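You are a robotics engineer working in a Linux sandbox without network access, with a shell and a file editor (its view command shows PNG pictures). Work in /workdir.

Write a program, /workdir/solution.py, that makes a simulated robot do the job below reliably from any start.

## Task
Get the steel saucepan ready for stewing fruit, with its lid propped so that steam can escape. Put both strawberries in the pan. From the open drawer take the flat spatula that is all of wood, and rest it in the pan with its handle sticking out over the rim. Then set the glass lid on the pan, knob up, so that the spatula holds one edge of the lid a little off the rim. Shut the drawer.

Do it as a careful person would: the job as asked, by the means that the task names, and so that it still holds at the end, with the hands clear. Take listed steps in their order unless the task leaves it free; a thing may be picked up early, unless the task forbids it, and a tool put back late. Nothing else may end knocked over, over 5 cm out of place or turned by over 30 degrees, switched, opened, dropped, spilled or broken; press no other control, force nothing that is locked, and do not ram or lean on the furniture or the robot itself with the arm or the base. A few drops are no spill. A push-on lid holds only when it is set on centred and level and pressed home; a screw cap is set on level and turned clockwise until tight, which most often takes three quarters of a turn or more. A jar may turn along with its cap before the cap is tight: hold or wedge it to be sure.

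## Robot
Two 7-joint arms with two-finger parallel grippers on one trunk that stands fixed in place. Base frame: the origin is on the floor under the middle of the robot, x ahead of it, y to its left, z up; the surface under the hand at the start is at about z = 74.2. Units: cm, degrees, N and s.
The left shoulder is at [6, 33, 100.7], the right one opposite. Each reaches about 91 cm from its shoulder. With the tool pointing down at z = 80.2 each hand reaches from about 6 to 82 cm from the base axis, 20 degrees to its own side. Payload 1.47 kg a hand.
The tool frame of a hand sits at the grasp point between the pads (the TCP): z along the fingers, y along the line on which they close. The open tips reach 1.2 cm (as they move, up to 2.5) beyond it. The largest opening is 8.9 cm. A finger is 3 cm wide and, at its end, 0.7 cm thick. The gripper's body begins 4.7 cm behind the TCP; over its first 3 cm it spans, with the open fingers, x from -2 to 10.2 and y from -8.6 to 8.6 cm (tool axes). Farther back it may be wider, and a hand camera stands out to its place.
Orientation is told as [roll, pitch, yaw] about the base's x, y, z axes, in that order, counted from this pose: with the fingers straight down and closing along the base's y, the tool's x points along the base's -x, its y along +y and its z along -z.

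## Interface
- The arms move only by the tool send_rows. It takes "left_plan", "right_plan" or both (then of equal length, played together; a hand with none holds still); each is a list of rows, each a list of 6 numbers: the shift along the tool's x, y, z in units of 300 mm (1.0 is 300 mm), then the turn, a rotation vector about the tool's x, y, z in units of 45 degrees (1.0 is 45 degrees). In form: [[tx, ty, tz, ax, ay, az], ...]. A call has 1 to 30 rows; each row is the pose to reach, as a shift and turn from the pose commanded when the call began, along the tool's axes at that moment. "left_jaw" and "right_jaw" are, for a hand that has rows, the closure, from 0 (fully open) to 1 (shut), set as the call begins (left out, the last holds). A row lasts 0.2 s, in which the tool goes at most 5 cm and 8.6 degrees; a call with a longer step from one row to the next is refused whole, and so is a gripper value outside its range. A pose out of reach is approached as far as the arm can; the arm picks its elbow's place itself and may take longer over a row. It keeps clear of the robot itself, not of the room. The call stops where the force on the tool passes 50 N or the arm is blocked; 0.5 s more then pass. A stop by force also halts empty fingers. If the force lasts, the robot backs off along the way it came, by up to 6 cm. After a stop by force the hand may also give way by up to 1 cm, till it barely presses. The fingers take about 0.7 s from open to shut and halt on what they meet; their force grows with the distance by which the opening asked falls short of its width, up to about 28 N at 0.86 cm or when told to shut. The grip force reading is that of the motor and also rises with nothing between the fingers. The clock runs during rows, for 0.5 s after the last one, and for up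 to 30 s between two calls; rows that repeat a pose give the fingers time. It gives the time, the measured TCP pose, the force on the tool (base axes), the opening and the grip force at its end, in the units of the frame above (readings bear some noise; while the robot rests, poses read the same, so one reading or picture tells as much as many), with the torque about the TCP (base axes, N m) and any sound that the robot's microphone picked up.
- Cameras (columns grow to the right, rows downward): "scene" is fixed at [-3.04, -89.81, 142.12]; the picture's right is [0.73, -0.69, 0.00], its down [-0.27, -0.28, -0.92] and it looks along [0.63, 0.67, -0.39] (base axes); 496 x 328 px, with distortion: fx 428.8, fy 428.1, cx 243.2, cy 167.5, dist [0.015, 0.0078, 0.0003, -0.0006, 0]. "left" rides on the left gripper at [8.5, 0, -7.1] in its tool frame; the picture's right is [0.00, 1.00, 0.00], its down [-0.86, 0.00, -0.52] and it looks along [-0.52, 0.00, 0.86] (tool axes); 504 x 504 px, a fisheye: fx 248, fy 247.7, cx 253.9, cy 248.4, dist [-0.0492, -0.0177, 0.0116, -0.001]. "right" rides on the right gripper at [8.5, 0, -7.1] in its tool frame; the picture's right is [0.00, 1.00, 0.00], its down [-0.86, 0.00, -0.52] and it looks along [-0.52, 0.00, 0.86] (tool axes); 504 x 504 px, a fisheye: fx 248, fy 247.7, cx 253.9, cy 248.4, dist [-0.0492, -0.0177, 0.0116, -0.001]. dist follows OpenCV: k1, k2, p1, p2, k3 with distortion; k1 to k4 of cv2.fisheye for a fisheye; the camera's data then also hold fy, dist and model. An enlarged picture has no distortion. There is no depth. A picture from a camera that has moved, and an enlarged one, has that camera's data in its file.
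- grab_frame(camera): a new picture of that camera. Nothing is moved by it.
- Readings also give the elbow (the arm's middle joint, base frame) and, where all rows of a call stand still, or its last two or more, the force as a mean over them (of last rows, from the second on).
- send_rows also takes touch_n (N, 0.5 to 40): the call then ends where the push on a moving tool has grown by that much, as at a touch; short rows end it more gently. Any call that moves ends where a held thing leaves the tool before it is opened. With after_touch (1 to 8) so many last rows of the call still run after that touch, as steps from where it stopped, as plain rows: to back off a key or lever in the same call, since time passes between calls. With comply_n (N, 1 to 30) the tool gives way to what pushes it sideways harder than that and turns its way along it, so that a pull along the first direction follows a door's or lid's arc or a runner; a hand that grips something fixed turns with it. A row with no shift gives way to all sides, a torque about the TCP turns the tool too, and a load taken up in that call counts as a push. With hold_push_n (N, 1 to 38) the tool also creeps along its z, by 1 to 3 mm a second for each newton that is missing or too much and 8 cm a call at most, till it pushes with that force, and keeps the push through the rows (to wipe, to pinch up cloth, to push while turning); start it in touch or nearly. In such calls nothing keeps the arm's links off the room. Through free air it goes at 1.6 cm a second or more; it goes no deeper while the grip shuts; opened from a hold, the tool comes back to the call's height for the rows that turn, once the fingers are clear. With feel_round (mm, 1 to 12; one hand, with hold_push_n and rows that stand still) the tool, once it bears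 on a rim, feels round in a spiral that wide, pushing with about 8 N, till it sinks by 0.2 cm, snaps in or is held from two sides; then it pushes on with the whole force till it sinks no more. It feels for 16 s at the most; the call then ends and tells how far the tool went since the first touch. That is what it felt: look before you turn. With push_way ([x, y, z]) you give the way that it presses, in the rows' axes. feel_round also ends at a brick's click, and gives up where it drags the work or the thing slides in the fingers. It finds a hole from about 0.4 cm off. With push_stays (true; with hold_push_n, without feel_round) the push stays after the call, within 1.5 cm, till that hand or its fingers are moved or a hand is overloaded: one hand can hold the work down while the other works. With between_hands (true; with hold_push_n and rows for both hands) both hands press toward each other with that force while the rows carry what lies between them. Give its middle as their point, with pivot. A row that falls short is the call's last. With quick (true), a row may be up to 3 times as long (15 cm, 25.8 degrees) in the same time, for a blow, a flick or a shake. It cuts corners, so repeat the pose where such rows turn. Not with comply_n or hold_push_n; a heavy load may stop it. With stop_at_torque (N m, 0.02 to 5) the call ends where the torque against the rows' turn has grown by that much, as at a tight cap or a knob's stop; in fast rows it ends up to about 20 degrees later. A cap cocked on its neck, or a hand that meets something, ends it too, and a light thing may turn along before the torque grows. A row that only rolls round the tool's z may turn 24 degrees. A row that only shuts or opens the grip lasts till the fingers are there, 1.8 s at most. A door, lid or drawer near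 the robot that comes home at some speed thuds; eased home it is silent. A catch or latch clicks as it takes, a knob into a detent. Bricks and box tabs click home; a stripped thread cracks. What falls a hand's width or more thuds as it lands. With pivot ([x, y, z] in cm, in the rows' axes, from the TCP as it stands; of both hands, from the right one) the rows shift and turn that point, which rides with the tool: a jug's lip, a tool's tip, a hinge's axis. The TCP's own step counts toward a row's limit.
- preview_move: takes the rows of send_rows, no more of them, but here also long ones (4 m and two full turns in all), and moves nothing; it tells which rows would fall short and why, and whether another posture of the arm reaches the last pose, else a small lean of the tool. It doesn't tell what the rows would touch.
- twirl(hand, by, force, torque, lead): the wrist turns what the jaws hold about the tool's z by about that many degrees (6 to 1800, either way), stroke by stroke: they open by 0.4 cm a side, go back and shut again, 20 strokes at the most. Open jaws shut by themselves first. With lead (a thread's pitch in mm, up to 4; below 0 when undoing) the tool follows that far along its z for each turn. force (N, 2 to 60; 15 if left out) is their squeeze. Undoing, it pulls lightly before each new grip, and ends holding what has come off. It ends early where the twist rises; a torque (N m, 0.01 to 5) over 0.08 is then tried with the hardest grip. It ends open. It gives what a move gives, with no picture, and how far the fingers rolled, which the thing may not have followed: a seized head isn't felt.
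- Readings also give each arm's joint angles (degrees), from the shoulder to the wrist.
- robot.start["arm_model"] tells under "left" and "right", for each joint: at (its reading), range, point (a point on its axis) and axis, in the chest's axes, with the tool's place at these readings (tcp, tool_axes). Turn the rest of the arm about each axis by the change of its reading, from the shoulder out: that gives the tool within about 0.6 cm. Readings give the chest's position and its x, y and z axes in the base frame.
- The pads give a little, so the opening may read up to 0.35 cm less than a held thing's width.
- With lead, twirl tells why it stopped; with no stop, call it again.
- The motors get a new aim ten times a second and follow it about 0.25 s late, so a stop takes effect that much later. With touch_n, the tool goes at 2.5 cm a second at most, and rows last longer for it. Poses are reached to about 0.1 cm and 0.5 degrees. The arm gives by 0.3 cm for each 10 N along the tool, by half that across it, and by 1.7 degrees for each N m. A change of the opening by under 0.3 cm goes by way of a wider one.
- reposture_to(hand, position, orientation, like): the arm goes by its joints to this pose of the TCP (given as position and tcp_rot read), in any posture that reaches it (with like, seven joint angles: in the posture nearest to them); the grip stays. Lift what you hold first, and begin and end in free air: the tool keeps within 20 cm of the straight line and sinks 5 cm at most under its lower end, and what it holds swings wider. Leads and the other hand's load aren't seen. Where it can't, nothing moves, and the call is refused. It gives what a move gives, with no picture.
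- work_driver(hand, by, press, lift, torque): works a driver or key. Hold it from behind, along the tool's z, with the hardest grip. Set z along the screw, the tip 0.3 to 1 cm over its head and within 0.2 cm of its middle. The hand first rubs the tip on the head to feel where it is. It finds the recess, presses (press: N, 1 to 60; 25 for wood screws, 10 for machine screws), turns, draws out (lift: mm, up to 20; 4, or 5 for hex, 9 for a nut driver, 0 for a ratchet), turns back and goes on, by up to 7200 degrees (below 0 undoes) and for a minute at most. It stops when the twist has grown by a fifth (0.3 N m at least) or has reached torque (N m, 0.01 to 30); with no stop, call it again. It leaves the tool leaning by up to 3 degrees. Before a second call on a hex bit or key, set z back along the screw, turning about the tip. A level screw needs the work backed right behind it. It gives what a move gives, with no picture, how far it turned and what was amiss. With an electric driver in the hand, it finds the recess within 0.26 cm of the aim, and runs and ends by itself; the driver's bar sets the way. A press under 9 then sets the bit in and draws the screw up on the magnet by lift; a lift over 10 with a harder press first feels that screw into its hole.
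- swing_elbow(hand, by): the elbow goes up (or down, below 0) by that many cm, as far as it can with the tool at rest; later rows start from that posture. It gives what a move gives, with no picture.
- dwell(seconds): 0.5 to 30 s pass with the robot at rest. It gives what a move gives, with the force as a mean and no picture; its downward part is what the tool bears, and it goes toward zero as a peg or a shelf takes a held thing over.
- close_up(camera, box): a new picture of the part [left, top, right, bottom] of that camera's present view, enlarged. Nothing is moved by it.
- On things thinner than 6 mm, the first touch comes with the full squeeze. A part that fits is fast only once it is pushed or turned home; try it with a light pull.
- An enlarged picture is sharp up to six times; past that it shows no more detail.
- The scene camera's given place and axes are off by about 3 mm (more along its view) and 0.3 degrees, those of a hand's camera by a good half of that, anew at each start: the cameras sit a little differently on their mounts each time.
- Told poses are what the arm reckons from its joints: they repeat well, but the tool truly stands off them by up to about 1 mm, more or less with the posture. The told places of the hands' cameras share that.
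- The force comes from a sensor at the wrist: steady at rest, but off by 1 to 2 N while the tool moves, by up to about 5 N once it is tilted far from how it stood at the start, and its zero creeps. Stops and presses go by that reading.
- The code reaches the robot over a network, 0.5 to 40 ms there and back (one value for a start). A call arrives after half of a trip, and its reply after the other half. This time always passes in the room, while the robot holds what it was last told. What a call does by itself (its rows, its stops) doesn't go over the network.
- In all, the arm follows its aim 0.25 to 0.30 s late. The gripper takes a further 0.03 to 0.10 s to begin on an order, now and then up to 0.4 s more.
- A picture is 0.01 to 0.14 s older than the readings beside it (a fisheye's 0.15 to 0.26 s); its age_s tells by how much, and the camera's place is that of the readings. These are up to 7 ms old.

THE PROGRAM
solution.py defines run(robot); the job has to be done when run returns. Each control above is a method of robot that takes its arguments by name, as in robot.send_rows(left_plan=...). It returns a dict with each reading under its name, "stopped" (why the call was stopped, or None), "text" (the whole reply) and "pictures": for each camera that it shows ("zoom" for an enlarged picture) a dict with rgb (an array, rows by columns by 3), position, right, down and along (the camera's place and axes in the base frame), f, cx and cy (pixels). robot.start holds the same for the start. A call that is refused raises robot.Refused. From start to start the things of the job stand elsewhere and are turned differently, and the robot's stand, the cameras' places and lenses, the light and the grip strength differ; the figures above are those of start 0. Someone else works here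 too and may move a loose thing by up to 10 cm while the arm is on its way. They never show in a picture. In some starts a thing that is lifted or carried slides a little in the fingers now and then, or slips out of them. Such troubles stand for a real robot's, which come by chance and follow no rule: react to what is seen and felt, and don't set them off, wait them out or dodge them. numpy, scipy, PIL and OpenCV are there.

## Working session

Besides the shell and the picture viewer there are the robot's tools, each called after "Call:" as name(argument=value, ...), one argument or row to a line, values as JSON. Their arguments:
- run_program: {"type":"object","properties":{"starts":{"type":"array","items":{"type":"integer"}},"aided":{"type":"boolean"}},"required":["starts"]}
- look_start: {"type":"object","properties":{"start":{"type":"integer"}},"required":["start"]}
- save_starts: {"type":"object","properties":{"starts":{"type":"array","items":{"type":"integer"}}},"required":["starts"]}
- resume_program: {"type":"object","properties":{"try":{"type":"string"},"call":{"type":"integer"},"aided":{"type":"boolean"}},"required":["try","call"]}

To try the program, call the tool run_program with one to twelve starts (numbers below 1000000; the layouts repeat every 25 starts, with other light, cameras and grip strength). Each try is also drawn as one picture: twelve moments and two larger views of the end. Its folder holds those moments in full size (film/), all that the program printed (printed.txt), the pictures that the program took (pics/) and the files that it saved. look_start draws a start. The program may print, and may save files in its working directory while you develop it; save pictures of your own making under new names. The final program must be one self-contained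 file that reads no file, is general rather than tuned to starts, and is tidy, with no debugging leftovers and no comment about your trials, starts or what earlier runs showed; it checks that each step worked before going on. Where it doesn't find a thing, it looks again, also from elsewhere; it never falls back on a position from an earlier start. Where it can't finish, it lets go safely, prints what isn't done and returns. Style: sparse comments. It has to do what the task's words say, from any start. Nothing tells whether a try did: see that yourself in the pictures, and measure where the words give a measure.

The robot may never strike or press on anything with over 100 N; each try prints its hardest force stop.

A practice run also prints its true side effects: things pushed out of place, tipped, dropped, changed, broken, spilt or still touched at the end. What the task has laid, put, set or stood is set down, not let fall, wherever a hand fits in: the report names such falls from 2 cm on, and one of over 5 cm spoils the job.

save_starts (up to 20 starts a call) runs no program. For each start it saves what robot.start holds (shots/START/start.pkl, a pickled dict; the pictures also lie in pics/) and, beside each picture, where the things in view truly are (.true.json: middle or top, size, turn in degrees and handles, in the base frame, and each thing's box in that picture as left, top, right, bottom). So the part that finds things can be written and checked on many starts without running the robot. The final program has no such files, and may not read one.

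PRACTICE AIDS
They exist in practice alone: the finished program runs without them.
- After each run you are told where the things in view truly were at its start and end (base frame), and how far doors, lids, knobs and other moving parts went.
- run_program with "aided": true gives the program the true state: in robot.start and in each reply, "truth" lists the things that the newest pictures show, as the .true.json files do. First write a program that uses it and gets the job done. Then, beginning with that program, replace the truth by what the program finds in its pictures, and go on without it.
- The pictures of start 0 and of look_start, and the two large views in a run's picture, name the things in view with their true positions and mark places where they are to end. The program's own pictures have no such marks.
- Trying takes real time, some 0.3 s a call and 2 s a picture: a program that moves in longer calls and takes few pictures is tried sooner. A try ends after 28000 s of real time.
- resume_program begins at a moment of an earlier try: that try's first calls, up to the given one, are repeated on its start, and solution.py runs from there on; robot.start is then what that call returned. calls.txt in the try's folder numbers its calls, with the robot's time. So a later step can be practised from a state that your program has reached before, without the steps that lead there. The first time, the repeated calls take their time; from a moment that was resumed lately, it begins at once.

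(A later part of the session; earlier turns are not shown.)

View /workdir/v/a.png

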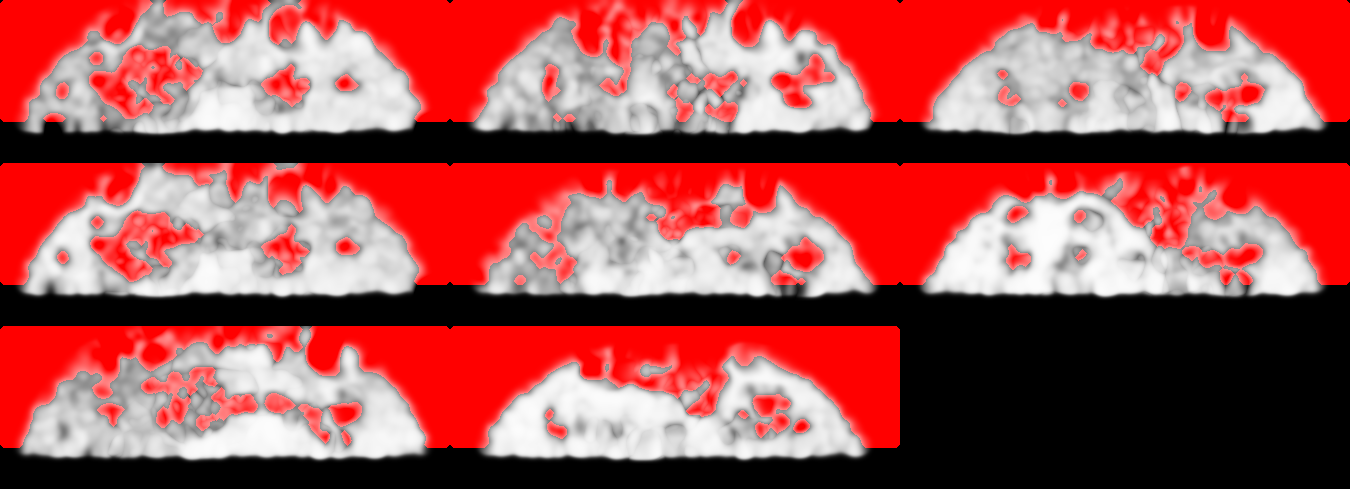

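```bash
cd /workdir; ls; ls src dev runs; wc -l src/*.py dev/*.py; cat dev/build.sh; cat src/a_geom.py
```

```text
dev
pics
runs
shots
solution.py
src
start0
v
dev:
base0.py
build.sh
common.py
ev.py
fake.py
gview.py
job_aided.py
m.py
stub.py
t1.py
t2.py
tr.sh
trace.py

runs:
003_start8
004_start14
005_start14
006_start15
006_start17
007_start15
008_start15
009_start15
010_start13
010_start15
010_start16
010_start21
010_start4
010_start9
011_start16
012_start16
013_start16
014_start16
015_start16
016_start16
017_start16
018_start16
019_start16
020_start16

src:
a_geom.py
b_vision.py
c_arm.py
d_plan.py
e_job.py
  282 src/a_geom.py
  338 src/b_vision.py
  217 src/c_arm.py
  216 src/d_plan.py
  434 src/e_job.py
   61 dev/base0.py
   39 dev/common.py
   41 dev/ev.py
   36 dev/fake.py
   20 dev/gview.py
  159 dev/job_aided.py
   25 dev/m.py
    2 dev/stub.py
   32 dev/t1.py
   13 dev/t2.py
   62 dev/trace.py
 1977 total
#!/bin/bash
cd /workdir; cat src/a_geom.py src/b_vision.py src/c_arm.py src/d_plan.py src/e_job.py dev/trace.py > solution.py; python -c "import solution"
"""Strawberries into the saucepan, wooden spatula over its rim, lid propped on that, drawer shut.

Lengths are in cm and angles in degrees. A pose is a 4 x 4 matrix in the base frame.
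"""
from contextlib import contextmanager, suppress
from copy import copy
from functools import lru_cache, partial
from itertools import combinations

import cv2
import numpy as np
from scipy import ndimage
from scipy.spatial.transform import Rotation

X, Y, Z = np.eye(3)
ATTEMPTS = 5

# Kitchen
COUNTER_TOP, COUNTER_UNDERSIDE = 91.0, 86.8
DRAWER_FLOOR, DRAWER_WALL_TOP, DRAWER_FRONT_TOP = 74.2, 83.5, 86.5
DRAWER_WIDTH, FRONT_THICKNESS, FRONT_SETBACK = 78.2, 2.1, 2.2

# Things
RIM_TOP, PAN_FLOOR = COUNTER_TOP + 9.25, COUNTER_TOP + 0.4
PAN_OUTER, PAN_INNER, PAN_HANDLE_END = 8.85, 8.25, 25.5
LID_RADIUS, LID_BAND_HEIGHT, KNOB_RADIUS, KNOB_HEIGHT = 9.0, 1.0, 2.05, 5.2
BERRY_COUNT, BERRY_RADIUS = 2, 1.55
SPATULA_LENGTH, SHAFT_RADIUS = 29.7, 0.55
SPATULA_OUTLINE = ((0, 0.5, 4.0, 5.5, 7.0, 8.0, 24.0, 27.5, 29.0, 29.7),
                   (2.3, 2.75, 2.8, 2.1, 0.8, 0.6, 0.6, 0.9, 0.85, 0.4))

# Robot
OPENING = 8.87
UPPER_ARM, FOREARM, FOREARM_BEND = 29.77, 35.12, 12.75
HAND_LENGTH, WRIST_OFFSET = 24.68, 7.62
CAMERA_PLACE, CLEAREST_SIGHT = np.array([8.5, 0, -7.1]), np.array([-0.225, 0, 0.974])


class Trouble(Exception):
    """A step did not go as planned."""


def needed(value, complaint):
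    if value is None:
        raise Trouble(complaint)
    return value


# ---------------------------------------------------------------- geometry

def norm(v):
    return np.linalg.norm(v, axis=-1)


def unit(v):
    return v / (norm(v)[..., None] + 1e-9)


def dot(a, b):
    return np.sum(a * b, axis=-1)


def vec(*parts):
    return np.stack(np.broadcast_arrays(*parts), axis=-1).astype(float)


def wrap(angle):
    return (angle + 180) % 360 - 180


def sin(angle):
    return np.sin(np.radians(angle))


def cos(angle):
    return np.cos(np.radians(angle))


def heading(azimuth):
    return vec(cos(azimuth), sin(azimuth), 0)


def azimuth_of(v):
    return np.degrees(np.arctan2(v[..., 1], v[..., 0]))


def grid(*axes):
    return [a.ravel().astype(float) for a in np.meshgrid(*axes, indexing="ij")]


def shift(v):
    v = np.asarray(v, float)
    pose = np.tile(np.eye(4), v.shape[:-1] + (1, 1))
    pose[..., :3, 3] = v
    return pose


def turn(axis, angle):
    vectors = np.radians(np.asarray(angle, float))[..., None] * axis
    pose = shift(np.zeros_like(vectors))
    pose[..., :3, :3] = Rotation.from_rotvec(vectors).as_matrix()
    return pose


def place_of(pose):
    return pose[..., :3, 3]


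def apply(pose, points):
    return points @ np.swapaxes(pose[..., :3, :3], -1, -2) + pose[..., None, :3, 3]


def difference(a, b):
    """Shift and rotation vector that lead from pose a to pose b, in a's axes."""
    step = np.linalg.inv(a) @ b
    return place_of(step), Rotation.from_matrix(step[:3, :3]).as_rotvec(degrees=True)


def interpolate(poses, step, step_angle):
    """Poses along the given way, without its first."""
    way = []
    for a, b in zip(poses, poses[1:]):
        move, twist = difference(a, b)
        count = int(max(1, np.ceil(norm(move) / step), np.ceil(norm(twist) / step_angle)))
        part = np.arange(1, count + 1) / count
        way.extend(a @ shift(part[:, None] * move) @ turn(twist, part))
    return np.array(way)


def tool_pose(place, azimuth, lean=0.0, roll=0.0):
    """Tool with its camera side toward the azimuth, the fingers leaning that way from straight down."""
    return shift(place) @ turn(Z, azimuth) @ turn(Y, -np.asarray(lean)) @ turn(X, 180 + np.asarray(roll))


def block(low, high, spacing=1.0):
    """Points on the faces of a box."""
    axes = [np.linspace(a, b, int(np.ceil((b - a) / spacing)) + 1) for a, b in zip(low, high)]
    points = vec(*grid(*axes))
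    return points[(np.isclose(points, low) | np.isclose(points, high)).any(axis=1)]


def ring(radius, height, count):
    return radius * heading(np.arange(count) * 360 / count) + height * Z


def fingertip_reach(width):
    return np.interp(width, (2.0, 3.4, 4.4, 6.0, 7.5, OPENING), (2.5, 2.45, 2.35, 2.1, 1.7, 1.2))


def hand_parts(width):
    """Surface points of the convex parts of a hand, in the tool frame."""
    half, tip = width / 2, fingertip_reach(width)
    openings = (0, 1.84, 3.43, 4.4, OPENING)
    knuckle = vec(0, np.interp(width, openings, (5.2, 6.0, 6.8, 7.2, 8.7)),
                  np.interp(width, openings, (-3.7, -4.1, -4.6, -5.0, -6.8)))
    link = np.vstack([np.linspace(vec(0, half + 1.5, tip - 4.4), knuckle, 6),
                      np.linspace(knuckle, vec(0, 5.0, knuckle[2] - 2.8), 4)])
    finger = [block((-1.5, half, tip - 4.5), (1.5, half + 0.7, tip), 1.5),
              block((-0.8, half + 0.7, tip - 5.0), (0.8, half + 1.35, tip - 1.0), 2.0),
              np.vstack([link + 0.7 * X, link - 0.7 * X])]
    around = np.arange(0, 360, 15)
    body = [vec(middle + thick * np.sign(cos(around)) * abs(cos(around)) ** 0.5,
                wide * np.sign(sin(around)) * abs(sin(around)) ** 0.5, z)
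            for z, middle, thick, wide in np.linspace((-4.7, 0.3, 2.4, 5.2), (-15.5, 0, 3.8, 4.6), 10)]
    return finger + [part * (1, -1, 1) for part in finger] + [
        np.vstack(body),
        block((-5.8, -1.7, -12.0), (-3.4, 1.7, -8.1), 1.3),
        block((7.4, -1.4, -10.0), (11.0, 1.4, -6.6), 1.8)]


@lru_cache(maxsize=None)
def hand_points(width):
    return np.vstack(hand_parts(width))


def spatula_points():
    """Spatula frame: origin at the blade's end, x toward the handle, z off the blade's face."""
    along = np.linspace(0, SPATULA_LENGTH, 31)
    half = np.interp(along, *SPATULA_OUTLINE)
    return np.vstack([vec(along, side * half, 0) for side in (-1, 0, 1)])


def surface_under(pose):
    return DRAWER_FLOOR if pose[2, 3] < DRAWER_WALL_TOP else COUNTER_TOP


def resting_spatula(pan, azimuth, tip_radius=6.9, skew=0.0, tip_height=0.0):
    """Pose of the spatula with its blade in the pan and its shaft on the rim at the azimuth."""
    run, rise = tip_radius + PAN_INNER + 0.1, RIM_TOP - PAN_FLOOR - 0.2 - np.abs(tip_height)
    slope = np.degrees(np.arctan2(rise, run) + SHAFT_RADIUS / np.hypot(rise, run))
    on_rim = vec(pan[0], pan[1], RIM_TOP) + (PAN_INNER + 0.1) * heading(azimuth)
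    return shift(on_rim) @ turn(Z, azimuth + skew) @ shift(vec(-run, 0, -rise)) @ turn(Y, -slope)


def lid_points():
    """Lid frame: origin in the middle of its lowest edge, z through the knob."""
    return np.vstack([ring(LID_RADIUS, LID_BAND_HEIGHT, 48), ring(8.0, 0, 48), ring(4.0, 1.0, 16)])


def box_gap(points, low, high):
    outside = np.maximum(np.subtract(low, points), np.subtract(points, high))
    return norm(np.maximum(outside, 0)) + np.minimum(outside.max(axis=-1), 0)


def tube_gap(points, centre, inner, outer, bottom, top):
    radial = vec(norm(points[..., :2] - centre[:2]), points[..., 2])
    return box_gap(radial, (inner, bottom), (outer, top))


def rod_gap(points, a, b, radius):
    part = np.clip(dot(points - a, b - a) / dot(b - a, b - a), 0, 1)
    return norm(points - a - part[..., None] * (b - a)) - radius


class Room:
    """Where things were last seen, and how far points are from them."""

    def __init__(self):
        self.edge = None          # x of the counter's front edge
        self.front = None         # x of the drawer front's outer face
        self.end = None           # y of the drawer front's right end
        self.pan = None
        self.pan_handle = None    # azimuth
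        self.lid = None           # pose; None while it is in a hand
        self.spatula = None       # likewise
        self.berries = []
        self.clutter = None       # map of the distance to other things on the counter

    @contextmanager
    def assuming(self, **things):
        before = {name: getattr(self, name) for name in things}
        vars(self).update(things)
        try:
            yield
        finally:
            vars(self).update(before)

    def gap(self, points):
        """Distance to the nearest thing; what things stand on counts as a little lower than it is."""
        far, sunk = 1e3, 0.6
        edge, front, right, left = self.edge, self.front, self.end, self.end + DRAWER_WIDTH
        boxes = [((edge, -far, COUNTER_UNDERSIDE), (far, far, COUNTER_TOP - sunk)),
                 ((edge + 4, -far, DRAWER_WALL_TOP + 0.5), (far, far, COUNTER_UNDERSIDE)),
                 ((front, right, 70), (front + FRONT_THICKNESS, left, DRAWER_FRONT_TOP)),
                 ((front + 1, right + 2.9, 70), (front + 3.2, left - 2.9, DRAWER_WALL_TOP)),
                 ((front + 1, right + 2.9, 70), (far, right + 4.1, DRAWER_WALL_TOP)),
                 ((front + 1, left - 5, 70), (far, left - 2, DRAWER_WALL_TOP)),
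                 ((front + 1, right + 2.9, 70), (far, left - 2.9, DRAWER_FLOOR - sunk))]
        if points[..., 2].min() > COUNTER_TOP:
            boxes = boxes[:1] + boxes[2:3]
        gaps = [box_gap(points, *box) for box in boxes]
        if self.pan is not None:
            out = heading(self.pan_handle)
            gaps.append(tube_gap(points, self.pan, PAN_INNER, PAN_OUTER, COUNTER_TOP, RIM_TOP))
            gaps.append(rod_gap(points, self.pan + 10 * out + 7.6 * Z,
                                self.pan + (PAN_HANDLE_END - 1) * out + 8.8 * Z, 1.3))
        if self.lid is not None:
            lid = place_of(self.lid)
            gaps.append(tube_gap(points, lid, -far, LID_RADIUS, lid[2] - 1, lid[2] + 2.2))
            gaps.append(tube_gap(points, lid, -far, KNOB_RADIUS, lid[2], lid[2] + 5.8))
        if self.spatula is not None:
            tip, neck, end = apply(self.spatula, vec((1.5, 5, SPATULA_LENGTH), 0, 0))
            gaps += [rod_gap(points, neck, end, 0.8), rod_gap(points, tip, neck, 2.0)]
        gaps += [norm(points - berry) - 1.7 for berry in self.berries]
        return np.min(gaps, axis=0)

    def level_gap(self, points):
        """Distance to the pan, its handle and the lid, as seen from above."""
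        flat, pan, out = points * (1, 1, 0), self.pan * (1, 1, 0), heading(self.pan_handle)
        gaps = [norm(flat - pan) - PAN_OUTER, rod_gap(flat, pan, pan + PAN_HANDLE_END * out, 1.3)]
        if self.lid is not None:
            gaps.append(norm(flat - place_of(self.lid) * (1, 1, 0)) - LID_RADIUS)
        return np.min(gaps, axis=0)

    def in_pan(self, point):
        return norm((point - self.pan)[:2]) < PAN_INNER

    def room_at(self, points):
        """Level distance to the other things on the counter."""
        return np.full(points.shape[:-1], 20.0) if self.clutter is None else self.clutter.at(points)
```

```bash
cd /workdir; cat src/b_vision.py
```

```text
# ---------------------------------------------------------------- sight

LIGHTER, MORE_RED_LIGHT, REDDER, WARMER = np.array([(0, 1, 0), (1, 0, 0), (1, -1, 0), (1, 0, -1)], float)


class View:
    """A hand camera's picture as the logarithms of its colours, NaN where it shows nothing of use."""

    def __init__(self, picture, hand):
        self.place = np.array(picture["position"], float)
        self.axes = np.array([picture["right"], picture["down"], picture["along"]], float)
        self.focal, self.centre = vec(picture["f"], picture["fy"]), vec(picture["cx"], picture["cy"])
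        self.lens = np.append(picture["dist"][::-1], 1)
        self.colour = np.log(cv2.GaussianBlur(np.float32(picture["rgb"]), (0, 0), 0.8) + 8)

        flat = (vec(*np.indices(self.colour.shape[:2])[::-1]) - self.centre) / self.focal
        angles = np.linspace(0, 1.6, 200)
        angle = np.interp(norm(flat), self.bend(angles), angles)[..., None]
        self.rays = np.concatenate([unit(flat) * np.sin(angle), np.cos(angle)], axis=-1) @ self.axes

        hidden = np.uint8(norm(flat * self.focal) > 0.48 * len(flat))
        for part in hand:
            cv2.fillConvexPoly(hidden, cv2.convexHull(np.int32(self.project(part))), 1)
        self.colour[hidden > 0] = np.nan
        redness = self.colour @ REDDER
        self.redness = np.nan_to_num(redness - np.nanmedian(redness))

    def bend(self, angle):
        return angle * np.polyval(self.lens, angle ** 2)

    def project(self, points):
        local = (points - self.place) @ self.axes.T
        aside = np.hypot(local[..., 0], local[..., 1]) + 1e-9
        scale = self.bend(np.minimum(np.arctan2(aside, local[..., 2]), 1.6)) / aside
        return local[..., :2] * scale[..., None] * self.focal + self.centre

    def meet(self, height, rays=None):
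        """Where the rays, by default those of all pixels, pass through a height below the camera."""
        rays = self.rays if rays is None else rays
        return self.place + rays * min(height - self.place[2], 0) / np.minimum(rays[..., 2:], -1e-3)

    def sample(self, points):
        pixels = np.float32(self.project(points)).reshape(len(points), -1, 2)
        found = cv2.remap(self.colour, pixels, None, cv2.INTER_LINEAR, borderValue=(np.nan,) * 3)
        return found.reshape(points.shape)

    def without(self, mask):
        view = copy(self)
        view.colour = np.where(ndimage.binary_dilation(mask, iterations=3)[..., None], np.float32("nan"), self.colour)
        return view


class Outline:
    """A thing's look: pairs of points of which the first outdoes the second in some shade of colour."""

    def __init__(self, *groups):
        self.pairs = np.vstack([np.stack([more, less], axis=1) for more, less, _ in groups])
        self.shades = np.vstack([np.tile(shade, (len(more), 1)) for more, _, shade in groups])

    def match(self, views, poses, least_seen=0.6):
        """From -1 to 1 for each pose; about 0 where the thing is not, and less where little of it is in view."""
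        scores = []
        for first in range(0, len(poses), 500):
            points = apply(poses[first:first + 500], self.pairs.reshape(-1, 3))
            colours = [view.sample(points) for view in views]
            steps = np.hstack([dot(colour[:, ::2] - colour[:, 1::2], self.shades) for colour in colours])
            seen = np.maximum(np.isfinite(steps).sum(axis=1), least_seen * len(self.pairs))
            scores.append(np.nansum(self.agreement(steps), axis=1) / seen)
        return np.concatenate(scores)

    @staticmethod
    def agreement(steps):
        return steps / (1 + abs(steps))

    def best(self, views, poses, least_seen=0.6):
        scores = self.match(views, poses, least_seen)
        return poses[scores.argmax()], scores.max()

    def refine(self, views, pose_from, spread, least_seen=0.6):
        """Best of the poses that pose_from makes of values around zero, by the cross-entropy method."""
        random = np.random.default_rng(0)
        mean, scatter = np.zeros(len(spread)), np.diag(np.square(spread))
        for _ in range(4 + 2 * len(spread)):
            values = random.multivariate_normal(mean, scatter, 50 * len(spread))
            order = np.argsort(0.005 * norm(values / spread) - self.match(views, pose_from(*values.T), least_seen))
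            best = values[order[:len(order) // 8]]
            mean, scatter = best.mean(axis=0), 0.2 * scatter + 0.8 * np.cov(best.T)
        return self.best(views, pose_from(*mean[:, None]), least_seen)


def step_across(points, toward, shade):
    return points + toward, points - toward, shade


def ring_step(radius, height, reach, shade, count=48):
    return ring(radius + reach, height, count), ring(radius - reach, height, count), shade


def level_grid(near, reach, step):
    steps = np.arange(-reach, reach + step / 2, step)
    return shift(vec(*grid(near[0] + steps, near[1] + steps), COUNTER_TOP))


def counter_grid(room, step):
    return shift(vec(*grid(room.edge + np.arange(3, 42, step), np.arange(-72, 72, step)), COUNTER_TOP))


def find_counter_edge(views):
    x, y = np.arange(35, 80, 0.1)[:, None], np.arange(-75, 76, 1.5)
    steps = []
    for view in views:
        over_it = x < view.place[0]
        skyline = vec(x + 0.45 * over_it, y, np.where(over_it, COUNTER_TOP, COUNTER_UNDERSIDE))
        steps.append((view.sample(skyline + 0.3 * X) - view.sample(skyline - 0.3 * X)) @ LIGHTER / 0.15)
    steps = np.hstack(steps)
    scores = np.nansum(Outline.agreement(steps), axis=1) / np.maximum(np.isfinite(steps).sum(axis=1), 2 * len(y))
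    DBG.append(scores.max())
    return x[scores.argmax(), 0] if scores.max() > 0.25 else None


def find_drawer(views, edge):
    """x of the open drawer's front and y of that front's right end, or None."""
    x, y = np.arange(edge - 16, edge - 2, 1.0), np.arange(6, DRAWER_WIDTH - 5, 2.0)
    walls = Outline(*[step_across(vec(x, middle + side * 0.6, DRAWER_WALL_TOP), -0.3 * side * Y, (LIGHTER - REDDER) / 0.2)
                      for middle in (3.5, DRAWER_WIDTH - 3.5) for side in (-1, 1)])
    board = Outline(step_across(vec(0, y, DRAWER_FRONT_TOP), 0.3 * X, REDDER / 0.1),
                    (vec(2.7, y, DRAWER_WALL_TOP), vec(1.0, y, DRAWER_FRONT_TOP), -REDDER / 0.1))
    at_end, walls_score = walls.best(views, shift(vec(0, np.arange(-70, -5, 0.1), 0)))
    corner, board_score = board.best(views, shift(vec(np.arange(edge - 45, edge - 15, 0.1), 0, 0)) @ at_end, 1.5)
    DBG.extend([walls_score, board_score])
    return tuple(corner[:2, 3]) if min(walls_score, board_score) > 0.15 else None


def find_pan(views, spots):
    """Middle of the pan's foot, at or near one of the spots, or None."""
    rim = RIM_TOP - COUNTER_TOP - 0.1
    rough = Outline(ring_step(PAN_OUTER, rim, 0.6, MORE_RED_LIGHT / 0.25, 24),
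                    (ring(1.5, rim, 12), ring(7.6, rim, 12), LIGHTER / 0.2),
                    (ring(10, rim, 12), ring(7, rim, 12), WARMER / 0.1))
    fine = Outline(ring_step(PAN_OUTER, rim, 0.16, (MORE_RED_LIGHT + WARMER) / 0.5, 72))
    views = without_red(views)
    pose, _ = rough.best(views, spots)
    pose, score = fine.refine(views, lambda x, y: shift(vec(x, y, 0)) @ pose, (0.5, 0.5))
    DBG.extend([_, score])
    return place_of(pose) if score > 0.12 and rough.match(views, pose[None])[0] > 0.3 else None


def find_pan_handle(views, pan):
    along = np.arange(11.5, PAN_HANDLE_END - 0.5, 0.5)
    middle = vec(along, 0, np.interp(along, (10, PAN_HANDLE_END), (7.8, 9.2)))
    bar = Outline(*[(middle + side * 1.8 * Y, middle + side * 0.4 * Y, (WARMER + 0.3 * LIGHTER) / 0.2) for side in (-1, 1)])
    pose, score = bar.best(views, shift(pan) @ turn(Z, np.arange(0, 360, 1.0)))
    DBG.append(score)
    return azimuth_of(pose[:3, 0]) if score > 0.25 else None


def lid_outline(reach, count):
    return Outline(ring_step(KNOB_RADIUS, KNOB_HEIGHT, reach, MORE_RED_LIGHT / 0.8, count),
                   ring_step(LID_RADIUS, LID_BAND_HEIGHT, reach, (WARMER + MORE_RED_LIGHT) / 0.5, count))


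def find_lid(views, spots):
    """Pose of the lid where it lies knob up, at or near one of the spots, or None."""
    pose, rough_score = lid_outline(0.5, 20).best(views, spots)
    pose, score = lid_outline(0.16, 48).refine(views, lambda x, y: shift(vec(x, y, 0)) @ pose, (0.5, 0.5))
    DBG.extend([rough_score, score])
    return pose if rough_score > 0.35 and score > 0.15 else None


def spatula_outline(reach):
    along = np.concatenate([np.arange(0.7, 8, 0.7), np.arange(8.5, SPATULA_LENGTH, 1.0)])
    half = np.interp(along, *SPATULA_OUTLINE)
    inward = unit(vec(np.gradient(half, along), -1, 0))
    groups = [step_across(vec(along, side * half, 0), reach * inward * (1, side, 1), WARMER / 0.12) for side in (-1, 1)]
    return Outline(*groups, step_across(vec(0, np.linspace(-1.5, 1.5, 5), 0), 1.5 * reach * X, WARMER / 0.12),
                   step_across(vec(SPATULA_LENGTH, np.linspace(-0.3, 0.3, 5), 0), -1.5 * reach * X, WARMER / 0.12))


def without_red(views):
    return [view.without(view.redness > 0.45) for view in views]


def on_surface(view, room, height):
    """The view cut down to the counter's top or the drawer's inside, whichever is at that height."""
    top, sill, wall = (view.meet(z) for z in (COUNTER_TOP, COUNTER_UNDERSIDE, DRAWER_WALL_TOP))
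    if height == COUNTER_TOP:
        return view.without(top[..., 0] < room.edge + 0.5)
    return view.without((np.maximum(top, sill)[..., 0] > room.edge) | (wall[..., 0] > room.edge + 4)
                        | (sill[..., 0] < room.front + FRONT_THICKNESS)
                        | (abs(wall[..., 1] - room.end - DRAWER_WIDTH / 2) > DRAWER_WIDTH / 2 - 4))


def thin_warm_lines(views, room, level):
    """Poses, with x along the line, of whatever looks like a wooden shaft."""
    cell = 0.3
    x, y = np.arange(room.front, room.edge + 45, cell), np.arange(-85, 85, cell)
    layers = np.float32([view.sample(vec(x[:, None], y, level)) @ WARMER for view in views])
    seen = np.maximum(np.isfinite(layers).sum(axis=0), 1)
    lines = [(0, 0, 0, 0)]
    for azimuth in np.arange(0, 180, 3.0):
        across = np.rint(heading(azimuth + 90)[:2] * 1.15 / cell).astype(int)
        ridge = layers - np.maximum(np.roll(layers, across, (1, 2)), np.roll(layers, -across, (1, 2)))
        stroke = np.zeros((41, 41))
        stroke[tuple(np.int32(20.5 + np.arange(-20, 21)[:, None] * heading(azimuth)[:2]).T)] = 1
        strength = cv2.filter2D(np.nansum(Outline.agreement(ridge / 0.12), axis=0) / seen, -1, stroke / stroke.sum())
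        peaks = np.argwhere((strength == cv2.dilate(strength, np.ones((15, 15)))) & (strength > 0.15))
        lines += [(strength[i, j], x[i], y[j], azimuth) for i, j in peaks]
    _, x, y, azimuth = np.transpose(sorted(lines)[-40:])
    return shift(vec(x, y, level)) @ turn(Z, azimuth)


def find_flat_spatula(views, room, height, expected=None):
    """Pose of the spatula where it lies in the drawer or on the counter, or None."""
    views = [on_surface(view, room, height) for view in without_red(views)]
    rough, fine, least_seen = spatula_outline(0.5), spatula_outline(0.25), 0.5 if expected is None else 0.25

    def settled(pose):
        for outline, spread in ((rough, (0.8, 0.3, 1.5)), (fine, (0.3, 0.1, 0.5))):
            shaft = pose @ shift(20 * X)
            pose, _ = outline.refine(views, lambda along, beside, angle: shaft @ shift(vec(along, beside, 0))
                                     @ turn(Z, angle) @ shift(-20 * X), spread, least_seen)
        return rough.best(views, pose[None], least_seen)

    flip, along = grid((0, 180), np.arange(9, 28, 0.75))
    guesses = thin_warm_lines(views, room, height + SHAFT_RADIUS)[:, None] @ turn(Z, flip) @ shift(vec(-along, 0, 0))
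    pose, score = settled(rough.best(views, guesses.reshape(-1, 4, 4), 0.5)[0])
    DBG.append(score)
    if expected is not None:
        unmoved, unmoved_score = settled(expected)
        DBG.append(unmoved_score)
        if unmoved_score > score - 0.07:
            pose, score = unmoved, unmoved_score
    return pose if score > 0.38 else None


def find_resting_spatula(views, pan):
    """Pose of the spatula with its blade in the pan and its shaft on the rim, or None."""
    views, outline = without_red(views), spatula_outline(0.45)
    guesses = vec(*grid(np.arange(0, 360, 3), (4, 6, 7.5), np.arange(-15, 16, 5), (0, 2.5)))
    guess = guesses[outline.match(views, resting_spatula(pan, *guesses.T)).argmax()]
    pose, score = outline.refine(views, lambda *change: resting_spatula(pan, *(guess[:, None] + change)), (2, 0.8, 3, 1))
    DBG.append(score)
    return pose if score > 0.3 else None


def held_lid_outline():
    """The lid against any background: the knob is dark, and the band is greyer than what lies outside it."""
    return Outline(ring_step(KNOB_RADIUS, KNOB_HEIGHT, 0.3, MORE_RED_LIGHT / 0.5, 32),
                   ring_step(LID_RADIUS, LID_BAND_HEIGHT, 0.25, (WARMER + 0.5 * MORE_RED_LIGHT) / 0.3, 64))


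def find_raised_lid(views, expected):
    """Pose of the lid, in whatever tilt, near where it is expected, or None."""
    pose, score = held_lid_outline().refine(
        views, lambda x, y, z, a, b: expected @ shift(vec(x, y, z)) @ turn(X, a) @ turn(Y, b), (0.6, 0.6, 0.4, 3, 3))
    DBG.append(score)
    return pose if score > 0.2 else None


def find_grip(views, outline, tool, grip):
    """The tool's pose in the frame of a held thing that may have slid or turned between the pads."""
    pads = shift(1.5 * Z)
    before = outline.match(views, (tool @ np.linalg.inv(grip))[None])[0]
    pose, score = outline.refine(views, lambda x, z, angle: tool @ pads @ shift(vec(x, 0, z)) @ turn(Y, angle)
                                 @ np.linalg.inv(grip @ pads), (1.0, 0.4, 6))
    DBG.extend([before, score])
    return np.linalg.inv(pose) @ tool if score > max(0.25, before + 0.08) else grip


def find_berries(view, room):
    """Middle and azimuth of the long axis of each strawberry on the counter or in the pan."""
    height = COUNTER_TOP + BERRY_RADIUS
    flesh = ndimage.binary_fill_holes(ndimage.binary_opening(view.redness > 0.5, iterations=2))
    leaves = (view.redness < -0.25) & (view.colour[..., 0] < np.nanmedian(view.colour[..., 0]) - 0.6)
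    labels, _ = ndimage.label(ndimage.binary_closing(flesh | leaves, iterations=3))
    found = []
    for label in np.setdiff1d(labels[flesh], 0):
        rays, is_flesh = view.rays[labels == label], flesh[labels == label]
        distance = norm(view.meet(height, rays[is_flesh].mean(axis=0)) - view.place)
        offsets = (rays - rays[is_flesh].mean(axis=0)) * distance
        spreads, axes = np.linalg.eigh(np.cov(offsets[is_flesh].T))
        lengthwise = offsets @ axes[:, 2]
        touching_pair = spreads[2] > 1.25 ** 2
        for part in (lengthwise < 0, lengthwise >= 0) if touching_pair else (norm(offsets) < 2.8,):
            area = (part & is_flesh).sum() * (distance / view.focal[0]) ** 2
            ray = rays[part].mean(axis=0)
            middle = view.meet(height, ray)
            on_counter = room.edge < view.meet(COUNTER_TOP, ray)[0] and middle[0] < room.edge + 42
            if 2.5 < area < 15 and spreads[2] < 2.4 ** 2 and on_counter:
                crown = part & ~is_flesh
                way = unit(rays[crown].mean(axis=0) - ray) if crown.sum() > 0.08 * part.sum() else axes[:, 2]
                found.append((middle, azimuth_of(view.meet(height, ray + way / distance) - middle)))
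                DBG.append(area)
    return found


def find_all_berries(views, room):
    """The strawberries that most views agree on, each as the nearest view has it."""
    sightings = [(norm(middle - view.place), middle) for view in views for middle, _ in find_berries(view, room)]
    groups = []
    for _, middle in sorted(sightings, key=lambda sighting: sighting[0]):
        nearest = min(groups, key=lambda group: norm(group[0] - middle), default=None)
        if nearest and norm(nearest[0] - middle) < 2.2:
            nearest.append(middle)
        else:
            groups.append([middle])
    return [group[0] for group in sorted(groups, key=len, reverse=True)[:BERRY_COUNT]]


class Clutter:
    """Map of the counter: it is bare where two views agree on its pattern."""

    CELL = 0.4

    def __init__(self, views, room):
        self.corner = vec(room.edge - 15, -90)
        x, y = (start + np.arange(0, size, self.CELL) for start, size in zip(self.corner, (65, 180)))
        patterns = []
        for view in views:
            light = ndimage.gaussian_filter(view.sample(vec(x[:, None], y, COUNTER_TOP))[..., 2], 1.0, truncate=2)
            seen, light = np.isfinite(light) & (x[:, None] > room.edge + 1), np.nan_to_num(light)
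            background = ndimage.gaussian_filter(light * seen, 3) / (ndimage.gaussian_filter(1.0 * seen, 3) + 1e-6)
            patterns.append(np.clip(light - background, -0.15, 0.15) * seen)
        around = partial(ndimage.gaussian_filter, sigma=1.6 / self.CELL)
        agreement = np.max([around(a * b) / np.sqrt(around(a * a) * around(b * b) + 1e-9)
                            for a, b in combinations(patterns, 2)], axis=0)
        self.agreement = agreement
        taken = ndimage.binary_opening((agreement < 0.55) & (x[:, None] > room.edge + 1), iterations=3)
        self.distance = ndimage.distance_transform_edt(~taken) * self.CELL

    def at(self, points):
        cells = np.moveaxis((points[..., :2] - self.corner) / self.CELL, -1, 0)
        return ndimage.map_coordinates(self.distance, cells, order=0)


DBG = []
```

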